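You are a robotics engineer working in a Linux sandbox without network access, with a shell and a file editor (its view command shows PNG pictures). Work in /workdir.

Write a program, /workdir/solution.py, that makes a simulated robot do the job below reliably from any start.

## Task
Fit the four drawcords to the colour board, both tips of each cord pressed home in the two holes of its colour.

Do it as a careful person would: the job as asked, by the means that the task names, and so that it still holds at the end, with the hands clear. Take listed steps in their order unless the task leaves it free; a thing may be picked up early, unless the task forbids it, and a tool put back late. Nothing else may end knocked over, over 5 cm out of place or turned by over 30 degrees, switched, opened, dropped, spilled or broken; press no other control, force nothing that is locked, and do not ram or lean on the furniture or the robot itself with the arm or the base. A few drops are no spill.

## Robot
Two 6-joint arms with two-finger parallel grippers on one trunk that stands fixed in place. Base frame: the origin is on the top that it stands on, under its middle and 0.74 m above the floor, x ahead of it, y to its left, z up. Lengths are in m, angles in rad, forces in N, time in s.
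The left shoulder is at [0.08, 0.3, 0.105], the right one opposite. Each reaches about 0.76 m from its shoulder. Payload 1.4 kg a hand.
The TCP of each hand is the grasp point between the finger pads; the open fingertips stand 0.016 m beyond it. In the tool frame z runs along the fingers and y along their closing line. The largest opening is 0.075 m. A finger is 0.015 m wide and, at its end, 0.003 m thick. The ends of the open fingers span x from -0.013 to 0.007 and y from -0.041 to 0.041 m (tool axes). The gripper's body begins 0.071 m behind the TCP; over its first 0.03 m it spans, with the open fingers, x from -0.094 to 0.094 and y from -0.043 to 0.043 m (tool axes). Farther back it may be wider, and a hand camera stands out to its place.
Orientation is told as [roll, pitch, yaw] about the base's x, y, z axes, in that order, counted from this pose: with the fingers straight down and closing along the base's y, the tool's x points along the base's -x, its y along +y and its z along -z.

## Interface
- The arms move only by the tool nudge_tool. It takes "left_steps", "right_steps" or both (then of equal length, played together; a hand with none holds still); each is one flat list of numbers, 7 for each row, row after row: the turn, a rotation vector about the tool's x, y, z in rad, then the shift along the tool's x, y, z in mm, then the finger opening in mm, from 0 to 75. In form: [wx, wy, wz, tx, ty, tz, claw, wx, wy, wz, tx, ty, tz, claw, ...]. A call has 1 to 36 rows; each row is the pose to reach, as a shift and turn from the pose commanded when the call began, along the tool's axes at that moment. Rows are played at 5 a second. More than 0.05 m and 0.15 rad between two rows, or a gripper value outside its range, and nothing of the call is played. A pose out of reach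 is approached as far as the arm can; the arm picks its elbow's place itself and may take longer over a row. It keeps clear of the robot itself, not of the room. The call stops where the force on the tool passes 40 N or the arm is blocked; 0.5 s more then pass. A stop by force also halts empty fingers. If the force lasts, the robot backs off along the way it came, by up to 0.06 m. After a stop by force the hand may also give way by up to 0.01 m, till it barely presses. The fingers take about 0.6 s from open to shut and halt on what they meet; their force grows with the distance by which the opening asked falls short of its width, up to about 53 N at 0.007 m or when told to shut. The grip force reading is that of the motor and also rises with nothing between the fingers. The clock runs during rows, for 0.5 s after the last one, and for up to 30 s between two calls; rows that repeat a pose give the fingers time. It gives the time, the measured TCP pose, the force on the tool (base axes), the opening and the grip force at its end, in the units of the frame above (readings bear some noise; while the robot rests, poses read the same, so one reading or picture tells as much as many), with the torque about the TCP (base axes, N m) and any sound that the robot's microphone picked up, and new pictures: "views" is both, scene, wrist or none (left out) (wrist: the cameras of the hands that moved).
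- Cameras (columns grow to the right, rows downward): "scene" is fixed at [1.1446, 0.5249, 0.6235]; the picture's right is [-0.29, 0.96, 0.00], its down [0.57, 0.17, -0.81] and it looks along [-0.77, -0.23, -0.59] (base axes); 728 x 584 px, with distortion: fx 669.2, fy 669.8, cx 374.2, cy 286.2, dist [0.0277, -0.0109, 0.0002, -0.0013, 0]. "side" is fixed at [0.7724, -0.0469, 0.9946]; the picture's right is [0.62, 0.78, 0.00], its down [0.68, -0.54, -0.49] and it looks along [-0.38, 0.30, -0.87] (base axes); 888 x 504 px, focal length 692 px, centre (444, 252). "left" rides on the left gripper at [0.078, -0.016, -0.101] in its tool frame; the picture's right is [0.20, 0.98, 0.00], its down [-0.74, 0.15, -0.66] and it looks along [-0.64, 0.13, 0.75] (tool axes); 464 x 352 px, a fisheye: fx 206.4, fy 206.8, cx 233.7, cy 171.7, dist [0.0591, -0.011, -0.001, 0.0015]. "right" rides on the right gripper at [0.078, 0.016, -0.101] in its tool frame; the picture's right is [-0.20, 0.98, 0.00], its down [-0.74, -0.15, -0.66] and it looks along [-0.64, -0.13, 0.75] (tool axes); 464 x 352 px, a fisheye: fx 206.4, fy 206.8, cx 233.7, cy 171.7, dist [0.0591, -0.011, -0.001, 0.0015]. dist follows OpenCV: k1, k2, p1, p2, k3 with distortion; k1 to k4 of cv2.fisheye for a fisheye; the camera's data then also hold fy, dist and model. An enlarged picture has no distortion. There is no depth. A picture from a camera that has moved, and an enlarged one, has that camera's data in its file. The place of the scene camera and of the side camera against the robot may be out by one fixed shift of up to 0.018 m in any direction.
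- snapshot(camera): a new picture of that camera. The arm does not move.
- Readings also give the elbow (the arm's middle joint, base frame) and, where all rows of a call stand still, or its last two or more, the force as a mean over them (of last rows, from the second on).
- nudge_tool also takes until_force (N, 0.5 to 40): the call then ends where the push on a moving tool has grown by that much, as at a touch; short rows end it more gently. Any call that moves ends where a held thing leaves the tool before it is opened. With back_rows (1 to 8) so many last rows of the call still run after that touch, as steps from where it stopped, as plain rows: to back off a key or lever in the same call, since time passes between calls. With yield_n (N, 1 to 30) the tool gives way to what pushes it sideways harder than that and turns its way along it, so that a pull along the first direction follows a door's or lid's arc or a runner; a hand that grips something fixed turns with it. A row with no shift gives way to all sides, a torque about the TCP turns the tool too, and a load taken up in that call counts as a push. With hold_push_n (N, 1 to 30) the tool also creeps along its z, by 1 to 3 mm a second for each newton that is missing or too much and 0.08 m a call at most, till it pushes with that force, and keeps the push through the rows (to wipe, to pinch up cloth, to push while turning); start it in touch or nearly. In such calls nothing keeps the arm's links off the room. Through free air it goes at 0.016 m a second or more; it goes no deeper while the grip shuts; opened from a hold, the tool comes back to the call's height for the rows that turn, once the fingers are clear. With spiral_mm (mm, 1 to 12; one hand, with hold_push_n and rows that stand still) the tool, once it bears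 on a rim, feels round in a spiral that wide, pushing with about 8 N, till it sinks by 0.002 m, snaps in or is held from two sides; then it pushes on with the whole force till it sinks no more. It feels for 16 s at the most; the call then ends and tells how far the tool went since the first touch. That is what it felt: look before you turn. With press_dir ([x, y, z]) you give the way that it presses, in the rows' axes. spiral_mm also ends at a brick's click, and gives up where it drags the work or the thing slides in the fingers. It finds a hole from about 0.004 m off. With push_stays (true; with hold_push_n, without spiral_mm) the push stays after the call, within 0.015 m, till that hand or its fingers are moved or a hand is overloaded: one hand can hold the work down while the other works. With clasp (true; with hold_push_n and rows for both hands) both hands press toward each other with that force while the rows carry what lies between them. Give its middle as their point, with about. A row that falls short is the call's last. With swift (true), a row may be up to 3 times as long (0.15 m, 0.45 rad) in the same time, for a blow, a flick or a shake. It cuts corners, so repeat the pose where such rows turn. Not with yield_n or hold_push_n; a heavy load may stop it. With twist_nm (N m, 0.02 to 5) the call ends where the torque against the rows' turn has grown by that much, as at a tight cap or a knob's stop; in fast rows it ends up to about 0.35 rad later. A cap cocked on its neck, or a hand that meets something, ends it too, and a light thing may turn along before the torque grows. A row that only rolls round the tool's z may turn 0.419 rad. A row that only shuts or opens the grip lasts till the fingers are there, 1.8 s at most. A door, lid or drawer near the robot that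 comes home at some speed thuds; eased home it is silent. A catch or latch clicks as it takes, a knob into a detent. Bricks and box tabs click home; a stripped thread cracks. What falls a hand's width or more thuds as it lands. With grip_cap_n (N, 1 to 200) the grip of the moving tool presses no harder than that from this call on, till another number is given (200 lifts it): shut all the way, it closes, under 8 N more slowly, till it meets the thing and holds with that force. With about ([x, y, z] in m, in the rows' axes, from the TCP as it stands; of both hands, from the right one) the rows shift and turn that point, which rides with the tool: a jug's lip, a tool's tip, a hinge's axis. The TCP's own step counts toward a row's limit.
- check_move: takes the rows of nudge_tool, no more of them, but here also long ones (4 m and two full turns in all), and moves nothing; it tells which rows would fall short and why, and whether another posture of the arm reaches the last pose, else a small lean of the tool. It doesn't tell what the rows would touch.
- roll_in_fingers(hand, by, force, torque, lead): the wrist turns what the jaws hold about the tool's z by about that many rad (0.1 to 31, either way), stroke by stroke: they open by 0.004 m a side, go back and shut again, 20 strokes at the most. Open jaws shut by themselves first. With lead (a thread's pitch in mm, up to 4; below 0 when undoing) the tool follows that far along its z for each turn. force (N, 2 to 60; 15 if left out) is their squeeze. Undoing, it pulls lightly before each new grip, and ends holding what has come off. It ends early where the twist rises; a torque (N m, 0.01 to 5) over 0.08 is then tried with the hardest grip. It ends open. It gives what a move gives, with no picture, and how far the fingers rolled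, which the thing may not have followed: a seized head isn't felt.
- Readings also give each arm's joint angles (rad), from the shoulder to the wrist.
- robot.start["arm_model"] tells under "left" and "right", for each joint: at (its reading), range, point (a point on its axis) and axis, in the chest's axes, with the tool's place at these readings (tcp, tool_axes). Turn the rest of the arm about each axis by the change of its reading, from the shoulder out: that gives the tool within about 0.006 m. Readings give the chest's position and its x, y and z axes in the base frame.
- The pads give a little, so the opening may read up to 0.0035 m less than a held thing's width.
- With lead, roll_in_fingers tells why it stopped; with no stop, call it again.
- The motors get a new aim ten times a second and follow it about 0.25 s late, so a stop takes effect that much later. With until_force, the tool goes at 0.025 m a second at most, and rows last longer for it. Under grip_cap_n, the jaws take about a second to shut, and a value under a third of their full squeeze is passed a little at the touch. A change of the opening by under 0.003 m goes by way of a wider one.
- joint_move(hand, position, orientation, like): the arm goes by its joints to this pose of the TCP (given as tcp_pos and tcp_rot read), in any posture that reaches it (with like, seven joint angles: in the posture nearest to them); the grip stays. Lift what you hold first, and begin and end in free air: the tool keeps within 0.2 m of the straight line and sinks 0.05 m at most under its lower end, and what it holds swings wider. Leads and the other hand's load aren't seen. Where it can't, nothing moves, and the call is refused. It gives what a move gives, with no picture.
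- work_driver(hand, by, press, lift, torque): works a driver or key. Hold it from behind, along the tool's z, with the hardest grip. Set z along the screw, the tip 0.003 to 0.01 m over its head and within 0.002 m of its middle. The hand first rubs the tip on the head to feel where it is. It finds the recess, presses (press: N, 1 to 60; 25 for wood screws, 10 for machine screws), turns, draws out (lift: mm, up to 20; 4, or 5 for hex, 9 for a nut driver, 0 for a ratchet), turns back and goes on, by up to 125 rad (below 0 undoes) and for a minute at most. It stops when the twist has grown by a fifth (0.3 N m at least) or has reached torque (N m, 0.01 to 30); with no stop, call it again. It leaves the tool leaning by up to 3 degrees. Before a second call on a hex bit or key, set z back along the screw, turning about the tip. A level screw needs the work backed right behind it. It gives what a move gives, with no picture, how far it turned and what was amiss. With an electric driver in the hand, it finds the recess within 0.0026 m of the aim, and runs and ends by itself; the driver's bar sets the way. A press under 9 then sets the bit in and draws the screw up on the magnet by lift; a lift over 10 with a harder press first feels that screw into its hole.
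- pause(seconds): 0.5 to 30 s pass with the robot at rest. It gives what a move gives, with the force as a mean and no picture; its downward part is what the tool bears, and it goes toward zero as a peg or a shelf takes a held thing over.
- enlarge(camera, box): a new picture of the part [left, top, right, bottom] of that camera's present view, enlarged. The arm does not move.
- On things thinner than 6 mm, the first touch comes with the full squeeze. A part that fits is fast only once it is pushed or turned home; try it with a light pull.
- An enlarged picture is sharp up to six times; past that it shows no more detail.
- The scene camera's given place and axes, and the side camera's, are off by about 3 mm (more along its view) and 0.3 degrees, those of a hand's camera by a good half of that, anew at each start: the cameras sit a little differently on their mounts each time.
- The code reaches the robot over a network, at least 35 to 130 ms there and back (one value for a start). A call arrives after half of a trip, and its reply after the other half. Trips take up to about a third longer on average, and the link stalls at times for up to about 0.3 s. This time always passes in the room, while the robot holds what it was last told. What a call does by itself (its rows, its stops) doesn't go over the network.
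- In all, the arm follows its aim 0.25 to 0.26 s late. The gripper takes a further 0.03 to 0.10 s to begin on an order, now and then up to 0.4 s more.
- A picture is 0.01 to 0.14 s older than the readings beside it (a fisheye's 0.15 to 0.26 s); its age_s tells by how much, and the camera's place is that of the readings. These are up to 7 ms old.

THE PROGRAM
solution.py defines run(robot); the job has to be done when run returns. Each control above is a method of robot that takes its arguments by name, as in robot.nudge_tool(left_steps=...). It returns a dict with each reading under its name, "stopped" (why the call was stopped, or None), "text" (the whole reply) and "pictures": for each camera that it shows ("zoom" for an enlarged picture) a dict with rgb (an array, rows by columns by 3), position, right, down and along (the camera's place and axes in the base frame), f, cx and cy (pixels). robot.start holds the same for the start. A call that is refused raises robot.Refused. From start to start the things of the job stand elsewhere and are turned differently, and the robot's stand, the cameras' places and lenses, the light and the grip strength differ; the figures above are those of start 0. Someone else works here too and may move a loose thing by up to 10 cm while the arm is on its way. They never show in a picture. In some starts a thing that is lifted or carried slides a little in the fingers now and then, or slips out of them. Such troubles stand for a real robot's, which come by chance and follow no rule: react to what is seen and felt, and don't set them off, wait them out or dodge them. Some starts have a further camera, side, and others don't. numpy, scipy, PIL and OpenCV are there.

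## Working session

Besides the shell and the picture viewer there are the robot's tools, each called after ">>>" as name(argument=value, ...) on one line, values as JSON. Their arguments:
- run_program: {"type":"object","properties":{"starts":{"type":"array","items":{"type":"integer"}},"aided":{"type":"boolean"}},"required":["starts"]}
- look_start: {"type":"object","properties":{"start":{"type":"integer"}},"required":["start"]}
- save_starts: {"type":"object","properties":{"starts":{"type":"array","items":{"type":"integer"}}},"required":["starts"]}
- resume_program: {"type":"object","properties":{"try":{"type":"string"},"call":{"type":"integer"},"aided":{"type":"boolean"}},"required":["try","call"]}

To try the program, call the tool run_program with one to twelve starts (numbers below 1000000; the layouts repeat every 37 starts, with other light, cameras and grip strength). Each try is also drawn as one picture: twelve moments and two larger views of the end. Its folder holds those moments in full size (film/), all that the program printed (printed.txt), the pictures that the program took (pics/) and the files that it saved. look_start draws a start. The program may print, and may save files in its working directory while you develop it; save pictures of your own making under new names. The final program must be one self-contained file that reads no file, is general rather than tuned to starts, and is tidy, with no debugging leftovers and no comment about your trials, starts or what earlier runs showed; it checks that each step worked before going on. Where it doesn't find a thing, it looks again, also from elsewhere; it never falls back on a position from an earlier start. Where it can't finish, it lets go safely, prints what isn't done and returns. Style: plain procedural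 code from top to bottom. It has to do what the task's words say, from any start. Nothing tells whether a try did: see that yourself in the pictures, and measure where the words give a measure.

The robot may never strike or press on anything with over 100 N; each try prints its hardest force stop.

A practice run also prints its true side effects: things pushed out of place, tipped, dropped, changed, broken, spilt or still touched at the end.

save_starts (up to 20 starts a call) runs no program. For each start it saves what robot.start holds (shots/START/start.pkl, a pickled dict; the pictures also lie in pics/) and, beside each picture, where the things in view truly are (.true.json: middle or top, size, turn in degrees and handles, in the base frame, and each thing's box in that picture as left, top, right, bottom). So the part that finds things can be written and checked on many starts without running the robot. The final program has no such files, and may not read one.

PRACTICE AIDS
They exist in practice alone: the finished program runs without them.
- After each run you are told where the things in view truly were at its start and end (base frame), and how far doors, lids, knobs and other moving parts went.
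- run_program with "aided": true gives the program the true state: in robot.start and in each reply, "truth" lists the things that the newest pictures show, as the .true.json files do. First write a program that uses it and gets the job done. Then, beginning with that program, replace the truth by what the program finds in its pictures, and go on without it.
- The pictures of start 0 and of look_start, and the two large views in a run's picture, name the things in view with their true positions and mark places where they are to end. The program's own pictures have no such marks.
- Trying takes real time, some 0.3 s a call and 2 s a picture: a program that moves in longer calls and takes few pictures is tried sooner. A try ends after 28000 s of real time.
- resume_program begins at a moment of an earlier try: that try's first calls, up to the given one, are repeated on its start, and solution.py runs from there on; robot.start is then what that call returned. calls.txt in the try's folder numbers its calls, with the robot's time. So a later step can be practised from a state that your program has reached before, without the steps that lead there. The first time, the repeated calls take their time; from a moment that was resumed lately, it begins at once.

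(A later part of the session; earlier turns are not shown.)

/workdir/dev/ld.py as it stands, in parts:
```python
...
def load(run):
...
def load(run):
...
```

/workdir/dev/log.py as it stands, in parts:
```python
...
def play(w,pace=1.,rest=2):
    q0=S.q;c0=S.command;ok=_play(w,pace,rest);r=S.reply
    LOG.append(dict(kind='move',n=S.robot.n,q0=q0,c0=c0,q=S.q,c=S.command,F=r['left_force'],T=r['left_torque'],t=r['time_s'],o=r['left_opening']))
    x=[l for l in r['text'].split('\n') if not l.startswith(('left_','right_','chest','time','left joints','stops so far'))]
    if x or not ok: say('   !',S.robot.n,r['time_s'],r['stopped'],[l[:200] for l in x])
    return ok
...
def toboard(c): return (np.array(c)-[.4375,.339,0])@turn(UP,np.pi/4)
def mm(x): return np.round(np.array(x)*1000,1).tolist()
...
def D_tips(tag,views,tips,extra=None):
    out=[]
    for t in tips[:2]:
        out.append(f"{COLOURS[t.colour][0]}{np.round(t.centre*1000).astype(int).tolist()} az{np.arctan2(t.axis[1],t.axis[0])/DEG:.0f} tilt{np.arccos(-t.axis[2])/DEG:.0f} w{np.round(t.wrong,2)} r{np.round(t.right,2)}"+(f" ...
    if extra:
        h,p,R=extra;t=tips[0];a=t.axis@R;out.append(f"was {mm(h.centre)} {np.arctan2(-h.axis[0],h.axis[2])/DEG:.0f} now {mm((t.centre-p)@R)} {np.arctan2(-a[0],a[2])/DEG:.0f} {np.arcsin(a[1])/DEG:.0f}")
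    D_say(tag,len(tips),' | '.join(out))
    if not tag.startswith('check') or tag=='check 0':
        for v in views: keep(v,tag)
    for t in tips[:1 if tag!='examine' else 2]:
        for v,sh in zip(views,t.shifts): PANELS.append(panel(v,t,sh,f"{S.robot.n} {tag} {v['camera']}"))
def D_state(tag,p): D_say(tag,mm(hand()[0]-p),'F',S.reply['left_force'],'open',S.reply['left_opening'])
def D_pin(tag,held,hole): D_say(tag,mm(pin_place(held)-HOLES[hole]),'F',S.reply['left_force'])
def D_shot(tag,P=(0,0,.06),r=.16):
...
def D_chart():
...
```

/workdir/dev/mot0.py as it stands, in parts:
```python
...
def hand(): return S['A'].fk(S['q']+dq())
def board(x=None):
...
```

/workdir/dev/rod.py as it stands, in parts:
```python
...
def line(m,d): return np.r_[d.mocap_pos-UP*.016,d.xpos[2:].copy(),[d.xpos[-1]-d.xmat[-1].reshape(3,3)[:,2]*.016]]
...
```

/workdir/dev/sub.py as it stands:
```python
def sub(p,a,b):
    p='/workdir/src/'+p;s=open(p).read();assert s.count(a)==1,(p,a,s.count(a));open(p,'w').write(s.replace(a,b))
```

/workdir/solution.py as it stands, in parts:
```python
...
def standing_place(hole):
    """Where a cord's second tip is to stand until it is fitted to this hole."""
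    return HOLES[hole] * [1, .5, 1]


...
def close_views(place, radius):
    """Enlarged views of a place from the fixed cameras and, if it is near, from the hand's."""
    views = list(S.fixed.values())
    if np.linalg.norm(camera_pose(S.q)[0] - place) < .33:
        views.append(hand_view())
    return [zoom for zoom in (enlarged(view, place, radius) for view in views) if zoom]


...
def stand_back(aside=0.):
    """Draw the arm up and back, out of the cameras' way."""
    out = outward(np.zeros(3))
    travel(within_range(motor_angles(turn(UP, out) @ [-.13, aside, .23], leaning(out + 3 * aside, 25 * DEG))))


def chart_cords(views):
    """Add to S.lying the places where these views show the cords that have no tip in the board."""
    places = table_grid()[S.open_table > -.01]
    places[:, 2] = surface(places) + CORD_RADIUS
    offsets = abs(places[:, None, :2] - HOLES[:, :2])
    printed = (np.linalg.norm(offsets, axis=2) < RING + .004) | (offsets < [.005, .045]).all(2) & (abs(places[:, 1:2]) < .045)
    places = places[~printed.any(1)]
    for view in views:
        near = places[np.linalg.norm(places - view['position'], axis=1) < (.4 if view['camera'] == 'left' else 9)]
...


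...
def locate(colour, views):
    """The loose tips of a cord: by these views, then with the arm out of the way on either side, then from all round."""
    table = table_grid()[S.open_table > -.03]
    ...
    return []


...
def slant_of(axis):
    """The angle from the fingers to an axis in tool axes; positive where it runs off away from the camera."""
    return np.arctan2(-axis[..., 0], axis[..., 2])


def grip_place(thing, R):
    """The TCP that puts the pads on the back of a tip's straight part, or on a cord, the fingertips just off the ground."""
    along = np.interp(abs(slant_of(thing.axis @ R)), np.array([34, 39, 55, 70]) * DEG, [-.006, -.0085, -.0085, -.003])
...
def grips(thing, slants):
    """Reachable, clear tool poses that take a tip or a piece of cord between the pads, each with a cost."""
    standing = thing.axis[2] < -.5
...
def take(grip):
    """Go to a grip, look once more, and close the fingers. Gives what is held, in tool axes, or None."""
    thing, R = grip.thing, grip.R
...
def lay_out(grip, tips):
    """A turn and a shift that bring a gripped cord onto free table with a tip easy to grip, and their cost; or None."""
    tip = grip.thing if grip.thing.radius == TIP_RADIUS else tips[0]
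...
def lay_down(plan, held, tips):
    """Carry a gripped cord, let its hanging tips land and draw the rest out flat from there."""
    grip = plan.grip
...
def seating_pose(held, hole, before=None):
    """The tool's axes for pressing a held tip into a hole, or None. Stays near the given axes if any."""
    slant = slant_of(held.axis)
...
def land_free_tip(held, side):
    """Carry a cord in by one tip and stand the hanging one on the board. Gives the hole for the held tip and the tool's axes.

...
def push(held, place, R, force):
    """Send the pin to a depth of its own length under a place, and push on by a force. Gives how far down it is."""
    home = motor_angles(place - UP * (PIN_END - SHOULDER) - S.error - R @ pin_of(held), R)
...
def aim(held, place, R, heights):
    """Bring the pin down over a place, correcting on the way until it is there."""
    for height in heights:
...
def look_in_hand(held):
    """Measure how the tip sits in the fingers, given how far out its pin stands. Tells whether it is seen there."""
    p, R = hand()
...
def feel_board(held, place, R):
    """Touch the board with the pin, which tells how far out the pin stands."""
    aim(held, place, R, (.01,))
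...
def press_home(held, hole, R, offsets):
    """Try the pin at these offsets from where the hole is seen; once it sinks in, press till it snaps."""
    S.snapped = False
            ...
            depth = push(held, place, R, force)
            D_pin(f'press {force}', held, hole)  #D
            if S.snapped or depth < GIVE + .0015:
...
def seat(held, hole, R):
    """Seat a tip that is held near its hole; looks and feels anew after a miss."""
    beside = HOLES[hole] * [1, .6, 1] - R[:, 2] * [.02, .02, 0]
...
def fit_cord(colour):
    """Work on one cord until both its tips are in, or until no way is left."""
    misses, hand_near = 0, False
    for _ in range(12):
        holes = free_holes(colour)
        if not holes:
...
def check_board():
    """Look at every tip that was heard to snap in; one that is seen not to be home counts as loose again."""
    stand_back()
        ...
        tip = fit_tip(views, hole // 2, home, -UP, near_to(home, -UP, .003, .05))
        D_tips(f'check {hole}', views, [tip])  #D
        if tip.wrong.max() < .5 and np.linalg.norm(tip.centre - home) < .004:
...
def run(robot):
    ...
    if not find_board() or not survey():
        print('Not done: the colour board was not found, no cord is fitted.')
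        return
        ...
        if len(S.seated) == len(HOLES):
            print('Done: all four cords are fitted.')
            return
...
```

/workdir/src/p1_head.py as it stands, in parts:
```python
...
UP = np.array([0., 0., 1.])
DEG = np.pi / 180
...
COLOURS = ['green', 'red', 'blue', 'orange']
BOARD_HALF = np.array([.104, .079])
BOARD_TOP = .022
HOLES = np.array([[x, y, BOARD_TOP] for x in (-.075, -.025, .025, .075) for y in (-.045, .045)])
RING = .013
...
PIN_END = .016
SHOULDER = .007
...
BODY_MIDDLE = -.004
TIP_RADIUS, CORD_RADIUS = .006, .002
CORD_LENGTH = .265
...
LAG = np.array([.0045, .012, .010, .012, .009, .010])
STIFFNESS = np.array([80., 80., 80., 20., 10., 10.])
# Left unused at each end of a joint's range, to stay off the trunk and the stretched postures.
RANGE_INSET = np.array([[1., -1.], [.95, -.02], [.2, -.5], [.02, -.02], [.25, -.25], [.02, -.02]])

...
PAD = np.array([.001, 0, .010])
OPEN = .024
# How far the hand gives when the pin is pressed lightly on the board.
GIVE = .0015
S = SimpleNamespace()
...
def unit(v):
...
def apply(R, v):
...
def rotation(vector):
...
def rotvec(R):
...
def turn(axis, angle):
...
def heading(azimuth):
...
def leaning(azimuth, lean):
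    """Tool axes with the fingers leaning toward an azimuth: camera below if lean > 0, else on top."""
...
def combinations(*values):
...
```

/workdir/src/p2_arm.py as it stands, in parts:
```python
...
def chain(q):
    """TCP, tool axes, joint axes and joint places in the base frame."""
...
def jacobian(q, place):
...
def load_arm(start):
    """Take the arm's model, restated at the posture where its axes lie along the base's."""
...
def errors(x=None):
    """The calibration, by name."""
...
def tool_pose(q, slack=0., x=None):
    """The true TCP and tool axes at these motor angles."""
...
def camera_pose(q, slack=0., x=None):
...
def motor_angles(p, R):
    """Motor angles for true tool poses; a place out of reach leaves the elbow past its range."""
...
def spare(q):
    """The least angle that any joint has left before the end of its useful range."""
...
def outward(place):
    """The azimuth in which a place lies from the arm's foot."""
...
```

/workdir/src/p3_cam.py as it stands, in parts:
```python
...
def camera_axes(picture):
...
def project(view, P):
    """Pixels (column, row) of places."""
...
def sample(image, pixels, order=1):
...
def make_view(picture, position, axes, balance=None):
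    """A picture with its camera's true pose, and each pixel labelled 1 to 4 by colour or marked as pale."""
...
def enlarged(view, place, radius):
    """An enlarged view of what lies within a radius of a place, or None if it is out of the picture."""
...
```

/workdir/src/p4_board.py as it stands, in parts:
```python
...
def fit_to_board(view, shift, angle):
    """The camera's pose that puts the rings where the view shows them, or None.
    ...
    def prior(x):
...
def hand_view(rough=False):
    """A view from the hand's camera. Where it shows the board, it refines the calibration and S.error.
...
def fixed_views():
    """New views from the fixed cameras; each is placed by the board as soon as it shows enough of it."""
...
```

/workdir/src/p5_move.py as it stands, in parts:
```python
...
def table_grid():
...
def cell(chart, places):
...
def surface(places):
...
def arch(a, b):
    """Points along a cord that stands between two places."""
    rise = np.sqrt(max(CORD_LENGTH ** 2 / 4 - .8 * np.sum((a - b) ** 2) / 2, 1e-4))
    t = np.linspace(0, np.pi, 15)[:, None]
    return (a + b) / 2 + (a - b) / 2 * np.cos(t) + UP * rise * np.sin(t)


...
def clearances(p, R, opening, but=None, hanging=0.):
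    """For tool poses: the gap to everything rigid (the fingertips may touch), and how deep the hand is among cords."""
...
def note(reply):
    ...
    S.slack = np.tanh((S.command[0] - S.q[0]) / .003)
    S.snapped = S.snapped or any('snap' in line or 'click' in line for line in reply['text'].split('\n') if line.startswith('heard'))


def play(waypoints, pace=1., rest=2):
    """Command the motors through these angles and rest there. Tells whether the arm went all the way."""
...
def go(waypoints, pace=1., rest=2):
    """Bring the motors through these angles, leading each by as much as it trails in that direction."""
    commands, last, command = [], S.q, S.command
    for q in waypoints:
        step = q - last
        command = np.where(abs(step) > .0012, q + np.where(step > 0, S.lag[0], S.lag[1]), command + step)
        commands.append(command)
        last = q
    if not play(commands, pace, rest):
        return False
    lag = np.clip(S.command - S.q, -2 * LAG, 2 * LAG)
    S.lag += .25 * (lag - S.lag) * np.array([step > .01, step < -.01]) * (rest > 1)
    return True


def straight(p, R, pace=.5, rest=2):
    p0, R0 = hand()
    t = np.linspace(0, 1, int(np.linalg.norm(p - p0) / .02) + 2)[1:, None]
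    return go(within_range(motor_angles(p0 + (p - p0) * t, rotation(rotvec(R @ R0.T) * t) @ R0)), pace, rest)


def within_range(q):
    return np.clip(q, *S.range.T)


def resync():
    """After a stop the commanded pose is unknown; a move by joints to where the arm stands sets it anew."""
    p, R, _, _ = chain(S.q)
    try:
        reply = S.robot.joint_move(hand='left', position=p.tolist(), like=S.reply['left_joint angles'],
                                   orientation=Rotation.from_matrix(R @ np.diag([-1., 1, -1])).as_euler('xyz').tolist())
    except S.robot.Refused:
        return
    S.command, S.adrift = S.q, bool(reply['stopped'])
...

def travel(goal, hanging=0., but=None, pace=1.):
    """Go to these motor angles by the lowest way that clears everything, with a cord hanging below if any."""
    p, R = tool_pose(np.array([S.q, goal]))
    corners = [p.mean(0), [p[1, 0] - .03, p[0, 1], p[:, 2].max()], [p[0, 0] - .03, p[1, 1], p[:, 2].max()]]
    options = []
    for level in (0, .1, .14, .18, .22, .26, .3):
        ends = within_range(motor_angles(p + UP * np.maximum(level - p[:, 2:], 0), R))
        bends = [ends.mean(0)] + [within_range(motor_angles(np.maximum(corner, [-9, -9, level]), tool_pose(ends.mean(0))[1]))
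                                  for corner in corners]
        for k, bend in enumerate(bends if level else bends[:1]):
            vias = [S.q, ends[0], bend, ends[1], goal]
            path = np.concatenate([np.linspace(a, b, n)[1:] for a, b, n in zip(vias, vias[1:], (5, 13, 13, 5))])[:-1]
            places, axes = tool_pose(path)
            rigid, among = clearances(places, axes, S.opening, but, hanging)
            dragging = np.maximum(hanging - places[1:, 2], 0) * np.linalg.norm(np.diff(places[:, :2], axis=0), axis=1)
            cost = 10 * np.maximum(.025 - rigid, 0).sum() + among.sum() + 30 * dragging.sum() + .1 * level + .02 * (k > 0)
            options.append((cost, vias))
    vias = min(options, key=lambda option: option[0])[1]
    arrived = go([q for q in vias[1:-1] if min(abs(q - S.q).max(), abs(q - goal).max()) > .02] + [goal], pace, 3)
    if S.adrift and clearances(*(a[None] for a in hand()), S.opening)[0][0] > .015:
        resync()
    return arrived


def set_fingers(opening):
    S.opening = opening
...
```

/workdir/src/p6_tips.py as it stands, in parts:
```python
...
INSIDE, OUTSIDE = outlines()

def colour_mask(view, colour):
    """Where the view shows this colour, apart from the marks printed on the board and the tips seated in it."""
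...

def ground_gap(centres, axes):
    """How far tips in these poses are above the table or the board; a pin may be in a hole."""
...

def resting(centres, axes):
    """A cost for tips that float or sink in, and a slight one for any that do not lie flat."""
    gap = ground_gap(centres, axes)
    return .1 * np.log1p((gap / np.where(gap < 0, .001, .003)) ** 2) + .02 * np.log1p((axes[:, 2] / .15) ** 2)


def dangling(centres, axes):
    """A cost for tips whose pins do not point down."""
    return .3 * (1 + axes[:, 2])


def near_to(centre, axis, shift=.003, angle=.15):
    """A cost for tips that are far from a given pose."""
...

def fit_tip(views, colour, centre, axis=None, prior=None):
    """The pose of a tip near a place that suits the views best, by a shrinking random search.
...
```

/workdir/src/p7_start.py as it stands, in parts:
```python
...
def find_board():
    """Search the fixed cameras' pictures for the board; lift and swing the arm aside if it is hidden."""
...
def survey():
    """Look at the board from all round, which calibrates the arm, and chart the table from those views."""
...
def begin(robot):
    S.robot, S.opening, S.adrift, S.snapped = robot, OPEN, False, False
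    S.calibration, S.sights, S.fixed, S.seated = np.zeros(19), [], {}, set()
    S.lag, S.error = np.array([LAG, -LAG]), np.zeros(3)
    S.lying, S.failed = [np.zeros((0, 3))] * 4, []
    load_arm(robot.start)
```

```bash
cd /workdir; cat > /tmp/ed2.py <<'EOF'
exec(open('/workdir/dev/sub.py').read())
sub('p1_head.py','''# Left unused at each end of a joint's range, to stay off the trunk and the stretched postures.
RANGE_INSET = np.array([[1., -1.], [.95, -.02], [.2, -.5], [.02, -.02], [.25, -.25], [.02, -.02]])''',
'''# Left unused at each end of a joint's range, to stay over the table and out of the stretched postures.
RANGE_INSET = np.array([[1.85, -1.85], [.95, -.02], [.56, -.5], [.02, -.02], [.25, -.25], [.02, -.02]])''')
sub('p1_head.py','''OPEN = .024
''','''OPEN, WIDE = .024, .032
''')

# ---- moving
sub('p5_move.py','''    S.snapped = S.snapped or any('snap' in line or 'click' in line for line in reply['text'].split('\\n') if line.startswith('heard'))
''','''    heard = ' '.join(line for line in reply['text'].split('\\n') if line.startswith('heard'))
    S.snapped = S.snapped or 'snap' in heard or 'click' in heard
    S.popped = S.popped or 'pop' in heard
''')
sub('p5_move.py','''    commands, last, command = [], S.q, S.command
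    for q in waypoints:
        step = q - last
        command = np.where(abs(step) > .0012, q + np.where(step > 0, S.lag[0], S.lag[1]), command + step)
        commands.append(command)
        last = q
    if not play(commands, pace, rest):
        return False
    lag = np.clip(S.command - S.q, -2 * LAG, 2 * LAG)
    S.lag += .25 * (lag - S.lag) * np.array([step > .01, step < -.01]) * (rest > 1)
    return True


def straight(p, R, pace=.5, rest=2):
    p0, R0 = hand()
    t = np.linspace(0, 1, int(np.linalg.norm(p - p0) / .02) + 2)[1:, None]
    return go(within_range(motor_angles(p0 + (p - p0) * t, rotation(rotvec(R @ R0.T) * t) @ R0)), pace, rest)


def within_range(q):
    return np.clip(q, *S.range.T)
''','''    commands, last, command = [], S.q, S.command
    for q in waypoints:
        S.step = q - last
        command = np.where(abs(S.step) > .0012, q + np.where(S.step > 0, S.lag[0], S.lag[1]), command + S.step)
        commands.append(command)
        last = q
    arrived = play(commands, pace, rest)
    if S.adrift and hand()[0][2] > .05:
        resync()
    return arrived


def straight(p, R, pace=.5, rest=2):
    p0, R0 = hand()
    t = np.linspace(0, 1, int(np.linalg.norm(p - p0) / .02) + 2)[1:, None]
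    return go(within_range(motor_angles(p0 + (p - p0) * t, rotation(rotvec(R @ R0.T) * t) @ R0)), pace, rest)


def creep(p, R):
    """Move slowly through free air, and learn from it how far the joints trail here. Gives what is left of the way."""
    sure = not S.adrift
    if straight(p, R, .4) and sure:
        moved = np.array([S.step > .004, S.step < -.004])
        surprise = ((np.clip(S.command - S.q, -2.5 * LAG, 2.5 * LAG) - S.lag) * moved).sum(0)
        S.lag += surprise * np.where(moved, .7, .35)
    return p - hand()[0]


def within_range(q):
    return np.clip(q, *S.range.T)
''')
s=open('/workdir/src/p5_move.py').read()
a=s.index('def travel(');b=s.index('def set_fingers')
s=s[:a]+'''def travel(goal, hanging=0., but=None, pace=1.):
    """Go to these motor angles by the lowest way that clears everything, with a cord hanging below if any."""
    (a, b), R = tool_pose(np.array([S.q, goal]))
    routes = [np.linspace(a, b, 4)[1:3]]
    routes += [np.array([[a[0] - back, y, a[2]], [b[0] - back, y, b[2]]]) for y in (a[1], b[1], -.16, .16) for back in (0, .05)]
    options = []
    for level in (0, .1, .14, .18, .22, .26, .3):
        ends = within_range(motor_angles(np.maximum([a, b], [-9, -9, level]), R))
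        direct = np.linspace(*ends, 4)[1:3]
        detours = [within_range(motor_angles(np.maximum(corners, [-9, -9, level]), tool_pose(direct)[1])) for corners in routes]
        for bends in [direct] + (detours if level else []):
            vias = [S.q, ends[0], *bends, ends[1], goal]
            path = np.concatenate([np.linspace(*leg, n)[1:] for *leg, n in zip(vias, vias[1:], (5, 9, 9, 9, 5))])[:-1]
            places, axes = tool_pose(path)
            rigid, among = clearances(places, axes, S.opening, but, hanging)
            steps = np.linalg.norm(np.diff(places[:, :2], axis=0), axis=1)
            dragging = np.maximum(hanging - places[1:, 2], 0) * steps
            cost = 10 * np.maximum(.025 - rigid, 0).sum() + among.sum() + 30 * dragging.sum() + .1 * level + .1 * steps.sum()
            options.append((cost + .02 * (bends is not direct), vias))
    vias = min(options, key=lambda option: option[0])[1]
    kept = [q for last, q in zip(vias, vias[1:-1]) if min(abs(q - last).max(), abs(q - goal).max()) > .02]
    return go(kept + [goal], pace, 3)


'''+s[b:]
open('/workdir/src/p5_move.py','w').write(s)
sub('p5_move.py','''    rise = np.sqrt(max(CORD_LENGTH ** 2 / 4 - .8 * np.sum((a - b) ** 2) / 2, 1e-4))
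    t = np.linspace(0, np.pi, 15)[:, None]
    return (a + b) / 2 + (a - b) / 2 * np.cos(t) + UP * rise * np.sin(t)
''','''    t = np.linspace(0, np.pi, 21)[:, None]
    return (a + b) / 2 + (a - b) / 2 * np.cos(t) + UP * .44 * CORD_LENGTH * np.sin(t)
''')

# ---- tips
s=open('/workdir/src/p6_tips.py').read()
a=s.index('def colour_mask');b=s.index('def ground_gap')
s=s[:a]+'''def colour_mask(view, colour, printed=0.):
    """Where the view shows this colour. The marks printed on the board count only so much, seated tips not at all."""
    a, b = HOLES[2 * colour], HOLES[2 * colour + 1]
    rim = heading(np.arange(24) * 15 * DEG) * (RING + .001)
    bar = np.array([.0022, 0, 0])
    shapes = [(shape, printed) for shape in (a + rim, b + rim, np.array([a + bar, b + bar, b - bar, a - bar]))]
    shapes += [(np.r_[HOLES[k] + rim / 2, HOLES[k] + rim * .45 + UP * .023], 0) for k in S.seated if k // 2 == colour]
    weight = np.ones(view['label'].shape, np.float32)
    for shape, value in shapes:
        cv2.fillPoly(weight, [cv2.convexHull(np.rint(project(view, shape) * 8).astype(np.int32))], value, shift=3)
    return weight * (view['label'] == colour + 1)


def blurred(view, image, place, width):
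    sigma = max(.4, width * view['f'] / np.linalg.norm(place - view['position']))
    return cv2.GaussianBlur(image.astype(np.float32), (0, 0), sigma)


def silhouette(view, images, centres, axes):
    """For poses of a tip: the share of its outline with its colour inside, with its colour outside, and with bare ground inside."""
    middle = centres + BODY_MIDDLE * axes
    sight = unit(middle - view['position'])
    across = unit(np.cross(sight, axes))
    plane = np.stack([np.cross(across, sight), across], 1)
    slant = np.rint(np.arccos(np.minimum(abs((sight * axes).sum(1)), 1)) / DEG).astype(int)
    stub = centres[:, None] + axes[:, None] * np.array([[-.0185], [-.02], [-.022]])
    inside = project(view, np.concatenate([middle[:, None] + INSIDE[slant] @ plane, stub], 1))
    outside = project(view, middle[:, None] + OUTSIDE[slant] @ plane)
    return np.array([sample(image, pixels).mean(1) for image, pixels in zip(images, (inside, outside, inside))])


'''+s[b:]
a=s.index('def resting');b=s.index('def dangling')
s=s[:a]+'''def resting(centres, axes):
    """A cost for tips that float or sink in, and for any whose pin points up."""
    gap = ground_gap(centres, axes)
    return .1 * np.log1p((gap / np.where(gap < 0, .001, .004)) ** 2) + .3 * np.maximum(axes[:, 2] - .1, 0)


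def lying_flat(centres, axes):
    return resting(centres, axes) + .02 * np.log1p((axes[:, 2] / .15) ** 2)


'''+s[b:]
a=s.index('def fit_tip')
s=s[:a]+'''def fit_tip(views, colour, centre, axis, prior):
    """The pose of a tip near a place that suits the views best, by a shrinking random search.

    Each view may be out by about its 'doubt'; that shift is searched for as well.
    """
    random = np.random.default_rng(0)
    images = [[blurred(view, mask, centre, .0006) for mask in (colour_mask(view, colour, .4), colour_mask(view, colour), view['pale'])]
              for view in views]
    shifts, weights = np.zeros((len(views), 3)), np.array([-.3, 1, 1])
    axes = unit(random.normal(size=(600, 3)))
    if axis is None:
        axes[::2] = unit(axes[::2] * [1, 1, 0])
        centres = centre - BODY_MIDDLE * axes
    else:
        centres = centre + .002 * random.normal(size=(600, 3)) + axis * random.uniform(-.012, .012, (600, 1))
        axes = unit(axis + .15 * random.random((600, 1)) * axes)
    for step in np.geomspace(1.5, .05, 20):
        shares = np.array([silhouette(view, masks, centres + shift, axes) for view, masks, shift in zip(views, images, shifts)])
        cost = weights @ shares.sum(0) + prior(centres, axes)
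        best = np.argsort(cost)[:12]
        right, spill, bare = shares[..., best[0]].T
        tip = SimpleNamespace(colour=colour, radius=TIP_RADIUS, centre=centres[best[0]], axis=axes[best[0]], cost=cost[best[0]],
                              proof=right - spill - bare, bare=bare, views=views, shifts=shifts)
        for i, view in enumerate(views if step < .8 and len(views) > 1 else []):
            tries = shifts[i] + np.linspace(0, .7 * view['doubt'], 40)[:, None] * random.normal(size=(40, 3))
            misfit = weights @ silhouette(view, images[i], tip.centre + tries, np.tile(tip.axis, (40, 1)))
            shifts[i] = tries[np.argmin(misfit + .03 * ((tries / view['doubt']) ** 2).sum(1))]
        middles, axes = (centres + BODY_MIDDLE * axes)[best], axes[best]
        parent = random.integers(len(best), size=240)
        size = step * random.uniform(.2, 1, (240, 1))
        flip = np.where(random.random((240, 1)) < .2 * (axis is None), -1, 1)
        axes = np.r_[axes, unit(flip * axes[parent] + .25 * size * random.normal(size=(240, 3)))]
        centres = np.r_[middles, middles[parent] + .002 * size * random.normal(size=(240, 3))] - BODY_MIDDLE * axes
    return tip


def convincing(tip):
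    return tip.proof.max() > .48 and tip.bare.max() < .35


def seen_in_depth(tip):
    """Whether two views show the tip from directions far enough apart to fix its pose."""
    sights = np.array([unit(view['position'] - tip.centre) for view, proof in zip(tip.views, tip.proof) if proof > .33])
    return len(sights) > 1 and (sights @ sights.T).min() < np.cos(25 * DEG)


def find_tips(views, colour, places, prior):
    """Loose tips of a colour whose bodies lie at or near some of these places, the clearest first."""
    for k in S.seated:
        places = places[np.linalg.norm(places - HOLES[k] - UP * .012, axis=1) > .013]
    if not views or not len(places):
        return []
    middle, score, tips = np.median(places, 0), 0, []
    for view in views:
        solid = blurred(view, colour_mask(view, colour, .3) - .3 * view['pale'], middle, .003)
        score = score + sample(solid - .6 * blurred(view, colour_mask(view, colour), middle, .011), project(view, places))
    places, score = places[score > .25], score[score > .25]
    for _ in range(6):
        if not len(score):
            break
        place = places[score.argmax()]
        tip = fit_tip(views, colour, place, None, prior)
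        if convincing(tip) and all(np.linalg.norm(tip.centre - t.centre) > .011 for t in tips):
            tips.append(tip)
        keep = np.linalg.norm(places - place, axis=1) > .016
        places, score = places[keep], score[keep]
    return sorted(tips, key=lambda t: t.cost)


'''
open('/workdir/src/p6_tips.py','w').write(s)
sub('p7_start.py',"S.robot, S.opening, S.adrift, S.snapped = robot, OPEN, False, False","S.robot, S.opening, S.adrift, S.snapped, S.popped = robot, OPEN, False, False, False")
EOF
python3 /tmp/ed2.py
```

```text
(no output)
```

```bash
cd /workdir; cat > src/p8_task.py <<'EOF'
# ---------------------------------------------------------------- looking for a cord

def free_holes(colour):
    return [k for k in (2 * colour, 2 * colour + 1) if k not in S.seated]


def standing_place(hole):
    """Where a cord's second tip is to stand until it is fitted to this hole."""
    return HOLES[hole] * [1, .5, 1]


def places_round(place, reach, heights, step=.003):
    span = np.arange(-reach, reach + step / 2, step)
    return np.stack(combinations(place[0] + span, place[1] + span, np.arange(*heights, step)), 1)


def close_views(place, radius):
    """Enlarged views of a place from the fixed cameras and, if it is near, from the hand's."""
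    views = list(S.fixed.values())
    if np.linalg.norm(camera_pose(S.q)[0] - place) < .33:
        views.append(hand_view())
    return [zoom for zoom in (enlarged(view, place, radius) for view in views) if zoom]


def viewpoint(place, azimuth, slope):
    """Motor angles from which the hand's camera sees a place, as nearly as may be toward an azimuth at a slope from plumb."""
    turns, lean, distance, ahead, aside = combinations(np.arange(-105, 106, 15) * DEG, np.r_[-60:-15:10, 0:35:15] * DEG,
                                                       [.2, .26], [-.5, -.2], [-.3, .1, .5])
    R = leaning(outward(place) + turns, lean)
    sight = apply(R, unit(np.c_[ahead, aside, np.ones(len(R))]))
    p = place - sight * distance[:, None] - R @ S.mount[0]
    q = motor_angles(p, R)
    rigid, among = clearances(p, R, S.opening)
    astray = np.linalg.norm(sight - heading(azimuth) * np.sin(slope) + UP * np.cos(slope), axis=1)
    cost = 10 * (spare(q) < .04) + 10 * (rigid < .03) + 60 * among + 2 * distance + 2 * astray + .3 * abs(aside - .1)
    return within_range(q[np.argmin(cost + .12 * abs(q - S.q).sum(1))])


def stand_back(aside=0.):
    """Draw the arm up and back, out of the cameras' way."""
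    out = outward(np.zeros(3))
    travel(within_range(motor_angles(turn(UP, out) @ [-.13, aside, .23], leaning(out + 3 * aside, 25 * DEG))))


def chart_cords(views):
    """Add to S.lying the places where these views show the cords that have no tip in the board."""
    places = table_grid()[S.open_table > -.01]
    places[:, 2] = surface(places) + CORD_RADIUS
    offsets = abs(places[:, None, :2] - HOLES[:, :2])
    printed = (np.linalg.norm(offsets, axis=2) < RING + .004) | (offsets < [.005, .045]).all(2) & (abs(places[:, 1:2]) < .045)
    for colour in range(4):
        for view in views if len(free_holes(colour)) == 2 else []:
            near = np.linalg.norm(places - view['position'], axis=1) < (.4 if view['camera'] == 'left' else 9)
            near = places[near & ~printed[:, 2 * colour:2 * colour + 2].any(1)]
            S.lying[colour] = np.r_[S.lying[colour], near[sample(colour_mask(view, colour), project(view, near), 0) > 0]]


def overview(aside=0.):
    stand_back(aside)
    views = fixed_views() + [hand_view()]
    S.lying = [np.zeros((0, 3))] * 4
    chart_cords(views)
    D_chart()  #D
    return views


def other_cords(colour):
    return np.concatenate([np.full((1, 3), 9.)] + [points for k, points in enumerate(S.lying) if k != colour])


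def lies_on_board(colour):
    points = S.lying[colour]
    return len(np.unique(points[(abs(points[:, :2]) < BOARD_HALF - .006).all(1)], axis=0)) > 15


def examine(colour, place, azimuths, slope):
    """The loose tips of a colour round a place, looked at toward one azimuth after another until their poses are sure.

    An azimuth of None leaves the arm where it is.
    """
    whole = len(free_holes(colour)) == 2
    places = places_round(place, .069, (.006, .065))
    places = places[abs(places[:, 2] - surface(places) - .02) < .018]
    views, tips = [], []
    for azimuth in azimuths:
        if azimuth is not None:
            travel(viewpoint(place, azimuth, slope))
        views = [view for view in views if view['camera'] == 'left'] + close_views(place, .08)
        tips = find_tips(views, colour, places, lying_flat if whole else resting)
        D_tips('examine', views, tips)  #D
        sure = [tip for tip in tips if seen_in_depth(tip) or (whole and tip.centre[2] < .009 and abs(tip.axis[2]) < .2)]
        if sure or (whole and azimuth is not None and not tips):
            return sure
    return tips


def locate(colour, views):
    """The loose tips of a cord: by these views, then with the arm out of the way on either side, then from all round."""
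    table = table_grid()[S.open_table > -.03]
    table[:, 2] = surface(table) + TIP_RADIUS
    axes = turn(UP, outward(np.zeros(3)))
    spots = [axes @ [*xy, 0] for xy in ((0, 0), (-.1, -.2), (.15, -.1), (.22, .1), (0, .2), (-.15, -.05))]
    for attempt in range(3 + len(spots)):
        if attempt > 2:
            travel(viewpoint(spots[attempt - 3], outward(spots[attempt - 3]), 20 * DEG))
            views = [hand_view()]
            chart_cords(views)
        elif attempt:
            views = overview(.13 * (-1) ** attempt)
        found = []
        for view in views:
            if view['camera'] != 'left':
                found += find_tips([view], colour, table, lying_flat)
            elif not found:
                found += find_tips([view], colour, table[np.linalg.norm(table - view['position'], axis=1) < .35], lying_flat)
        found.sort(key=lambda tip: tip.cost)
        D_tips('rough', [], found)  #D
        tips = []
        for _ in range(2):
            if found and len(tips) < 2:
                place = np.mean([tip.centre for tip in found if np.linalg.norm(tip.centre - found[0].centre) < .07], 0)
                found = [tip for tip in found if np.linalg.norm(tip.centre - place) > .06]
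                azimuths = [None] if tips else [None, *(outward(place) + np.array([0, 70, -70]) * DEG)]
                tips += examine(colour, place, azimuths, 35 * DEG)
        if tips:
            return tips[:2]
    return []


# ---------------------------------------------------------------- gripping

def stands(thing):
    return thing.axis[2] < -.5


def slant_of(axis):
    """The angle from the fingers to an axis in tool axes; positive where it runs off away from the camera."""
    return np.arctan2(-axis[..., 0], axis[..., 2])


def grip_place(thing, R):
    """The TCP that puts the pads on the back of a tip's straight part, or on a cord, the fingertips just off the ground."""
    along = np.interp(abs(slant_of(thing.axis @ R)), np.array([34, 39, 55, 70]) * DEG, [-.006, -.0085, -.0085, -.003])
    p = thing.centre + (thing.radius == TIP_RADIUS) * along[..., None] * thing.axis - R @ PAD
    corners = [(p + R @ [x, side * thing.radius, .0155])[..., 2] for x in (-.005, .0055) for side in (-1, 1)]
    return p + UP * np.clip(surface(thing.centre) + .0005 - np.min(corners, 0), 0, .012)[..., None]


def grips(thing, slants):
    """Reachable, clear tool poses that take a tip or a piece of cord between the pads, each with a cost."""
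    standing = stands(thing)
    turns, lean, tilt = combinations(np.arange(0, 360, 10) * DEG, np.arange(-50, 51, 5) * DEG, np.arange(-30, 31, 10) * DEG)
    R = turn(UP, np.arctan2(thing.axis[1], thing.axis[0]) + turns) @ turn([1, 0, 0], tilt) @ turn([0, 1, 0], -lean) @ np.diag([-1., 1, -1])
    slant, skew = slant_of(thing.axis @ R), np.arcsin(np.minimum(abs(R[:, :, 1] @ thing.axis), 1))
    p = grip_place(thing, R)
    back = -R[:, :, 2] if standing else np.tile(UP, (len(R), 1))
    room = np.minimum(spare(motor_angles(p, R)), spare(motor_angles(p + .035 * back, R)))
    cost = (3 if standing else 6) * skew ** 2 + (.5 if standing else 3) * tilt ** 2 + np.maximum(.2 - room, 0)
    keep = (slant > slants[0]) & (slant < slants[1]) & (skew < (22 if standing else 11) * DEG) & (room > .02)
    p, R, back, slant, cost = p[keep], R[keep], back[keep], slant[keep], cost[keep]
    if not keep.any():
        return []
    opening = WIDE if standing else OPEN
    for distance in (0, .018, .035):
        rigid, among = clearances(p + distance * back, R, opening, thing.colour if standing else None)
        cost += np.where(rigid > .0015, 30 * np.maximum(.005 - rigid, 0) + 5 * among, np.inf)
    own = S.lying[thing.colour]
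    aside = np.linalg.norm(np.cross(own - thing.centre, thing.axis), axis=1) > 2 * thing.radius + .008
    clutter = np.r_[own[aside], other_cords(thing.colour)]
    jaws = np.stack(combinations([-.002, .006], np.linspace(-.015, .015, 7), [.014]), 1)
    gap = cKDTree(clutter).query(p[:, None] + jaws @ R.transpose(0, 2, 1))[0].min(1)
    cost += 100 * np.maximum(.005 - gap, 0)
    for place, axes in S.failed:
        cost += .3 * (np.linalg.norm(p - place, axis=1) < .015) * (np.linalg.norm(rotvec(R @ axes.T), axis=1) < .25)
    return [SimpleNamespace(thing=thing, p=p[i], R=R[i], back=back[i], opening=opening, slant=slant[i], cost=cost[i])
            for i in np.nonzero(np.isfinite(cost))[0]]


def rest_of_cord(tip):
    """How far to the left of a lying tip the rest of its cord lies, on average."""
    own = S.lying[tip.colour] - tip.centre
    own = own[np.linalg.norm(own, axis=1) < .17]
    return own.mean(0) @ unit(np.cross(UP, tip.axis)) if len(own) else 0.


def first_grip(tips):
    """The best grip from which one of a loose cord's tips can go straight into a hole, or None.

    A bent cord is best held by the tip on the outside of the bend, so that its loop stands between the holes.
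    """
    options, offsets = [], [abs(rest_of_cord(tip)) for tip in tips]
    for tip, offset in zip(tips, offsets):
        for grip in grips(tip, (17 * DEG, 44 * DEG)):
            grip.cost += 4 * (grip.slant - 32 * DEG) ** 2 + 10 * min(max(offsets) - offset, .05)
            options.append(grip)
    return min((grip for grip in options if grip.cost < 1.5), key=lambda grip: grip.cost, default=None)


def upright_grip(tip, hole):
    """The best grip on a tip on the board that needs little turning to press it into a hole, or None."""
    axis = np.array([-np.sin(32 * DEG), 0, np.cos(32 * DEG)])
    pose = seating_pose(SimpleNamespace(centre=PAD + .006 * axis, axis=axis), hole)
    options = [grip for grip in grips(tip, (10 * DEG, 46 * DEG)) if pose and grip.R[:, 1] @ pose.R[:, 1] > np.cos(55 * DEG)]
    for grip in options:
        grip.cost += 3 * (grip.slant - 30 * DEG) ** 2 + .3 * np.linalg.norm(rotvec(grip.R @ pose.R.T))
    return min((grip for grip in options if grip.cost < 1.5), key=lambda grip: grip.cost, default=None)


def look_again(thing):
    """The thing as it is seen with the hand over it, placed for the hand's error there; None if it has gone."""
    if stands(thing):
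        hand_view()
        return SimpleNamespace(**dict(vars(thing), centre=thing.centre - S.error))
    if thing.radius == CORD_RADIUS:
        view = hand_view()
        near = places_round(thing.centre, .012, (thing.centre[2], thing.centre[2] + .0005), .001)
        near = near[sample(view['label'], project(view, near), 0) == thing.colour + 1]
        return SimpleNamespace(**dict(vars(thing), centre=near.mean(0) - S.error)) if len(near) > 25 else None
    stay = near_to(thing.centre, thing.axis)
    views = close_views(thing.centre, .03)
    tip = views and fit_tip(views, thing.colour, thing.centre, thing.axis, lambda c, a: stay(c, a) + resting(c, a))
    D_tips('again', views, [tip] if views else [])  #D
    if not views or not convincing(tip) or np.linalg.norm(tip.centre - thing.centre) > .012 or tip.axis @ thing.axis < .96:
        return None
    tip.centre = tip.centre + tip.shifts[-1] * (views[-1]['camera'] == 'left') - S.error
    return tip


def take(grip):
    """Go to a grip, look once more, and close the fingers. Gives what is held, in tool axes, or None."""
    D_say('take', grip.thing.radius, 'slant', round(grip.slant / DEG), 'cost', round(grip.cost, 2), np.round(grip.R[:, 2], 2), mm(grip.p))  #D
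    R, S.opening = grip.R, grip.opening
    arrived = travel(motor_angles(grip.p + .035 * grip.back, R), but=grip.thing.colour if stands(grip.thing) else None)
    thing = arrived and look_again(grip.thing)
    if not thing:
        return None
    p = grip_place(thing, R)
    low = thing.centre[2] - surface(thing.centre) < .011
    if np.linalg.norm(creep(p + .02 * grip.back, R)) > .0025:
        creep(p + .015 * grip.back, R)
    straight(p - UP * .004 * low, R, .25)
    D_state('down', p)  #D
    width = set_fingers(0)
    D_state('shut', p)  #D
    if abs(width - (.011 if thing.radius == TIP_RADIUS else .001)) > .0024:
        D_shot('missed', p, .08)  #D
        let_go(grip.back)
        return None
    tcp, R = hand()
    if low:
        tcp[2] = p[2]
    return SimpleNamespace(colour=thing.colour, centre=(thing.centre - tcp) @ R * [1, 0, 1],
                           axis=unit(thing.axis @ R * [1, 0, 1]), width=width, side=1)


def still_held(held):
    return abs(S.reply['left_opening'] - held.width) < .002


def ease():
    play([S.q + S.lag.mean(0)], .5)


def let_go(back=None):
    """Ease off, open the fingers a little and draw them away, backward unless told otherwise."""
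    ease()
    set_fingers(OPEN)
    p, R = hand()
    straight(p + .07 * (-R[:, 2] if back is None else back), R, rest=0)


def lift(height):
    p, R = hand()
    straight(p * [1, 1, 0] + UP * height, R, .7, 0)


# ---------------------------------------------------------------- laying a cord where its tips can be gripped

def cord_pieces(tip):
    """Short pieces of the cord that lies by this tip, flat on the table."""
    points = S.lying[tip.colour]
    distance = np.linalg.norm(points - tip.centre, axis=1)
    points = points[(distance > .05) & (distance < .2) & (abs(points[:, :2]) > BOARD_HALF + .02).any(1)]
    pieces = []
    for point in points:
        near = points[np.linalg.norm(points - point, axis=1) < .012]
        if len(near) < 7 or any(np.linalg.norm(piece.centre - point) < .012 for piece in pieces):
            continue
        spread, axes = np.linalg.eigh(np.cov(near.T))
        if spread[2] > 4 * spread[1] and np.linalg.norm(near.mean(0) - point) < .003:
            pieces.append(SimpleNamespace(colour=tip.colour, centre=near.mean(0), axis=axes[:, 2], radius=CORD_RADIUS))
    return pieces


def lay_out(grip, tips):
    """A turn and a shift that bring a gripped cord onto free table with a tip easy to grip, and their cost; or None."""
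    tip = grip.thing if grip.thing.radius == TIP_RADIUS else tips[0]
    span = np.arange(-.27, .28, .015)
    x, y, azimuth = combinations(span, span[span > 0], np.arange(-90, 91, 15) * DEG)
    goal = np.c_[x, y, x * 0 + TIP_RADIUS]
    cost = azimuth ** 2 * .3 + np.hypot(x, y)
    azimuth = azimuth + outward(goal)
    R = turn(UP, azimuth - np.arctan2(tip.axis[1], tip.axis[0]))
    shift = goal - R @ (tip.centre * [1, 1, 0] + UP * (TIP_RADIUS + surface(grip.thing.centre)))
    later = spare(motor_angles(goal + UP * .004, leaning(azimuth, 50 * DEG + 0 * azimuth)))
    cost += 3 * np.maximum(.25 - later, 0) + (later < .05)
    room = [spare(motor_angles(R @ grip.p + shift + UP * height, R @ grip.R)) for height in (0, .1)]
    cost += np.maximum(.2 - np.min(room, 0), 0)
    patch = np.stack(combinations(np.arange(-.15, .041, .019), np.arange(-.025, .026, .0125), [0]), 1)
    patch = goal[:, None] + patch @ turn(UP, azimuth).transpose(0, 2, 1)
    others = np.array([other.centre for other in tips]) @ R.transpose(0, 2, 1) + shift[:, None]
    patch = np.concatenate([patch, others, (R @ grip.p + shift)[:, None]], 1)
    keep = (np.min(room, 0) > .02) & (cell(S.open_table, patch).min(1) > .03)
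    off_board = (abs(patch[..., :2]) - BOARD_HALF).max(2).min(1)
    keep &= off_board > .025
    if not keep.any():
        return None
    cost = (cost + 10 * np.maximum(.05 - off_board, 0))[keep]
    cost += 30 * np.maximum(.035 - cKDTree(other_cords(tip.colour)).query(patch[keep])[0].min(1), 0)
    i = cost.argmin()
    return SimpleNamespace(grip=grip, R=R[keep][i], shift=shift[keep][i], cost=cost[i] + grip.cost)


def lay_down(plan, held, tips):
    """Carry a gripped cord, let its hanging tips land and draw the rest out flat from there."""
    grip = plan.grip
    p, R = plan.R @ grip.p + plan.shift, plan.R @ grip.R
    hanging = [tip.centre - grip.p for tip in tips if tip is not grip.thing]
    away = plan.R @ (np.mean(hanging or [np.zeros(3)], 0) + .04 * tips[0].axis) * [1, 1, 0]
    reach = .2 if grip.thing.radius == TIP_RADIUS else .13
    lift(.22)
    travel(within_range(motor_angles(p + away + UP * .22, R)), .22, pace=.7)
    if still_held(held):
        t = np.linspace(0, np.pi / 2, 9)[:, None]
        go(within_range(motor_angles(p + away * (1 - np.sin(t)) + UP * (.003 + reach * (1 - t / t[-1])), R)), .5)
    let_go(UP)
    D_shot('laid', p, .16)  #D
    return p, R


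def put_down(held):
    """Lay a cord that hangs from a held tip on free table, or let go if there is none."""
    R, axis = leaning(0., 45 * DEG), np.array([1., 0, 0])
    tips = [SimpleNamespace(colour=held.colour, radius=TIP_RADIUS, centre=axis + UP * TIP_RADIUS + R[:, 1] * held.side * apart, axis=axis)
            for apart in (0, .045)]
    plan = still_held(held) and lay_out(SimpleNamespace(thing=tips[0], p=grip_place(tips[0], R) + UP * .003, R=R, cost=0), tips)
    if plan:
        S.failed.append(lay_down(plan, held, tips))
    else:
        let_go()


def shift_cord(tips):
    """Move a whole cord, by a tip or else by the cord near its middle. Tells whether a way to do so was found."""
    options = []
    for thing in tips + cord_pieces(tips[0]):
        nearest = min(np.linalg.norm(thing.centre - tip.centre) for tip in tips)
        for slants in ((30 * DEG, 150 * DEG), (-150 * DEG, -30 * DEG)):
            found = grips(thing, slants)
            for grip in found:
                grip.cost += .5 * (1 + grip.R[2, 2]) + (thing.radius == CORD_RADIUS) * (.7 - 4 * min(nearest, .13))
            options += sorted(found, key=lambda grip: grip.cost)[:1]
    options.sort(key=lambda grip: grip.cost)
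    plans = [plan for plan in (lay_out(grip, tips) for grip in options[:10]) if plan]
    if not plans:
        return False
    plan = min(plans, key=lambda plan: plan.cost)
    D_say('shift to', mm(plan.R @ plan.grip.p + plan.shift), round(rotvec(plan.R)[2] / DEG), 'cost', round(plan.cost, 2))  #D
    held = take(plan.grip)
    S.failed.append((plan.grip.p, plan.grip.R))
    if held:
        lay_down(plan, held, tips)
    return True


# ---------------------------------------------------------------- fitting a tip

def pin_of(held):
    return held.centre + PIN_END * held.axis


def pin_place(held):
    p, R = hand()
    return p + S.error + R @ pin_of(held)


def hand_for(held, place, R):
    """The TCP that puts a held tip's pin at a place."""
    return place - S.error - R @ pin_of(held)


def bring_pin(held, place, R, rest=2):
    return straight(hand_for(held, place, R), R, .4, rest)


def seating_pose(held, hole, before=None):
    """The tool's axes for pressing a held tip into a hole, or None. Stays near the given axes if any."""
    slant = slant_of(held.axis)
    azimuths, slack = combinations(np.arange(-180, 180, 5) * DEG, np.array([0, 1.5, 3, 5]) * DEG)
    R = leaning(azimuths, np.sign(slant) * slack - slant)
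    p = HOLES[hole] - UP * (PIN_END - SHOULDER) - R @ pin_of(held)
    room = np.minimum(spare(motor_angles(p, R)), spare(motor_angles(p + UP * .06, R)) + .03)
    rigid, among = clearances(p, R, OPEN, hole // 2)
    cost = 100 * np.maximum(.004 - rigid, 0) + 10 * among + 2 * slack + 20 * slack ** 2 + np.maximum(.25 - room, 0)
    cost += .3 * R[:, 0, 1] ** 2
    if before is not None:
        turned = np.linalg.norm(rotvec(R @ before.T), axis=1)
        cost += .2 * turned + 100 * (R[:, :, 1] @ before[:, 1] < 0)
    cost[(room < .03) | (rigid < -.003)] = np.inf
    i = cost.argmin()
    return SimpleNamespace(R=R[i], cost=cost[i]) if cost[i] < 100 else None


def land_free_tip(held):
    """Carry a cord in by one tip and stand the hanging one on the board. Gives the hole for the held tip and the tool's axes."""
    holes = free_holes(held.colour)
    poses = [seating_pose(held, hole) for hole in holes]
    if not all(poses):
        return None, None
    first = int(held.side * poses[0].R[1, 1] * HOLES[holes[0], 1] > 0)
    above, R = standing_place(holes[first]) + UP * .17, poses[first].R
    lift(.22)
    travel(within_range(motor_angles(above - R @ pin_of(held), R)), .22, pace=.7)
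    play([], rest=4)
    if not still_held(held):
        return None, None
    here = pin_place(held)
    offset = R[:, 1] * held.side * .04 - UP * .115
    stay = near_to(here + offset + UP * PIN_END, -UP, .03, 1.)
    views = close_views(here * [1, 0, 1] - UP * .1, .11)
    places = places_round(here, .1, (.034, here[2] - .03), .004)
    tips = find_tips(views, held.colour, places, lambda c, a: stay(c, a) + dangling(c, a))
    D_tips('hanging', views, tips)  #D
    D_shot('hanging', here - UP * .05, .13)  #D
    if tips:
        offset = pin_of(max(tips, key=seen_in_depth)) - here
    D_say('offset', mm(offset), 'side', held.side)  #D
    if abs(offset[1]) > .015:
        first = int(offset[1] * HOLES[holes[0], 1] > 0)
    spot, R = standing_place(holes[1 - first]), poses[first].R
    offset = R @ hand()[1].T @ offset
    bring_pin(held, spot - offset + UP * .02, R)
    bring_pin(held, spot - offset - UP * .03, R, rest=0)
    return holes[first], R


def push(held, place, R, force):
    """Send the pin to a depth of its own length under a place, and push on by a force. Gives how far down it is."""
    home = motor_angles(hand_for(held, place - UP * (PIN_END - SHOULDER), R), R)
    p, axes, _, _ = chain(home + errors().offset)
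    per_newton = -jacobian(home + errors().offset, p + axes @ pin_of(held))[2] / STIFFNESS
    play([home + S.trail + force * per_newton], .15)
    return BOARD_TOP - pin_place(held)[2]


def aim(held, place, R, heights):
    """Bring the pin down over a place, correcting on the way until it is there."""
    for height in heights:
        miss = creep(hand_for(held, place + UP * height, R), R)
        if height < .005 and np.linalg.norm((pin_place(held) - place)[:2]) < .0008:
            break
    S.trail = np.clip(S.command - S.q, -1.5 * LAG, 1.5 * LAG)


def look_in_hand(held):
    """Measure how the tip sits in the fingers, given how far out its pin stands."""
    p, R = hand()
    views = close_views(p + R @ held.centre, .03)
    p, R = hand()
    p = p + S.error
    stay, pin = near_to(p + R @ held.centre, R @ held.axis, .003, .1), pin_place(held)

    def between_pads(centres, axes):
        misses = (centres - p) @ R[:, 1] / .0012, axes @ R[:, 1] / .03, (centres[:, 2] + PIN_END * axes[:, 2] - pin[2]) / .0015
        return stay(centres, axes) + .03 * sum(miss ** 2 for miss in misses)

    tip = fit_tip(views, held.colour, p + R @ held.centre, R @ held.axis, between_pads)
    D_tips('in hand', views, [tip], (held, p, R))  #D
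    if tip.proof.max() > .15:
        held.centre, held.axis = (tip.centre - p) @ R, tip.axis @ R


def feel_board(held, place, R):
    """Touch the board with the pin, which tells how far out the pin stands."""
    aim(held, place, R, (.01,))
    for _ in range(2):
        depth = push(held, place, R, 5)
        D_say('touch', mm(depth), S.reply['left_force'])  #D
        held.centre = held.centre + (UP * (depth - GIVE)) @ R
        if depth < .007:
            break
    bring_pin(held, place + UP * .006, R)


def press_home(held, hole, R, offsets):
    """Try the pin at these offsets from where the hole is seen; once it sinks in, press till it snaps."""
    S.snapped = False
    for k, offset in enumerate(offsets):
        place = HOLES[hole] + offset
        if k == 0:
            bring_pin(held, place + UP * .008, R)
            hand_view()
        aim(held, place, R, (.006, .004, .003, .003, .003))
        D_pin('aim', held, hole)  #D
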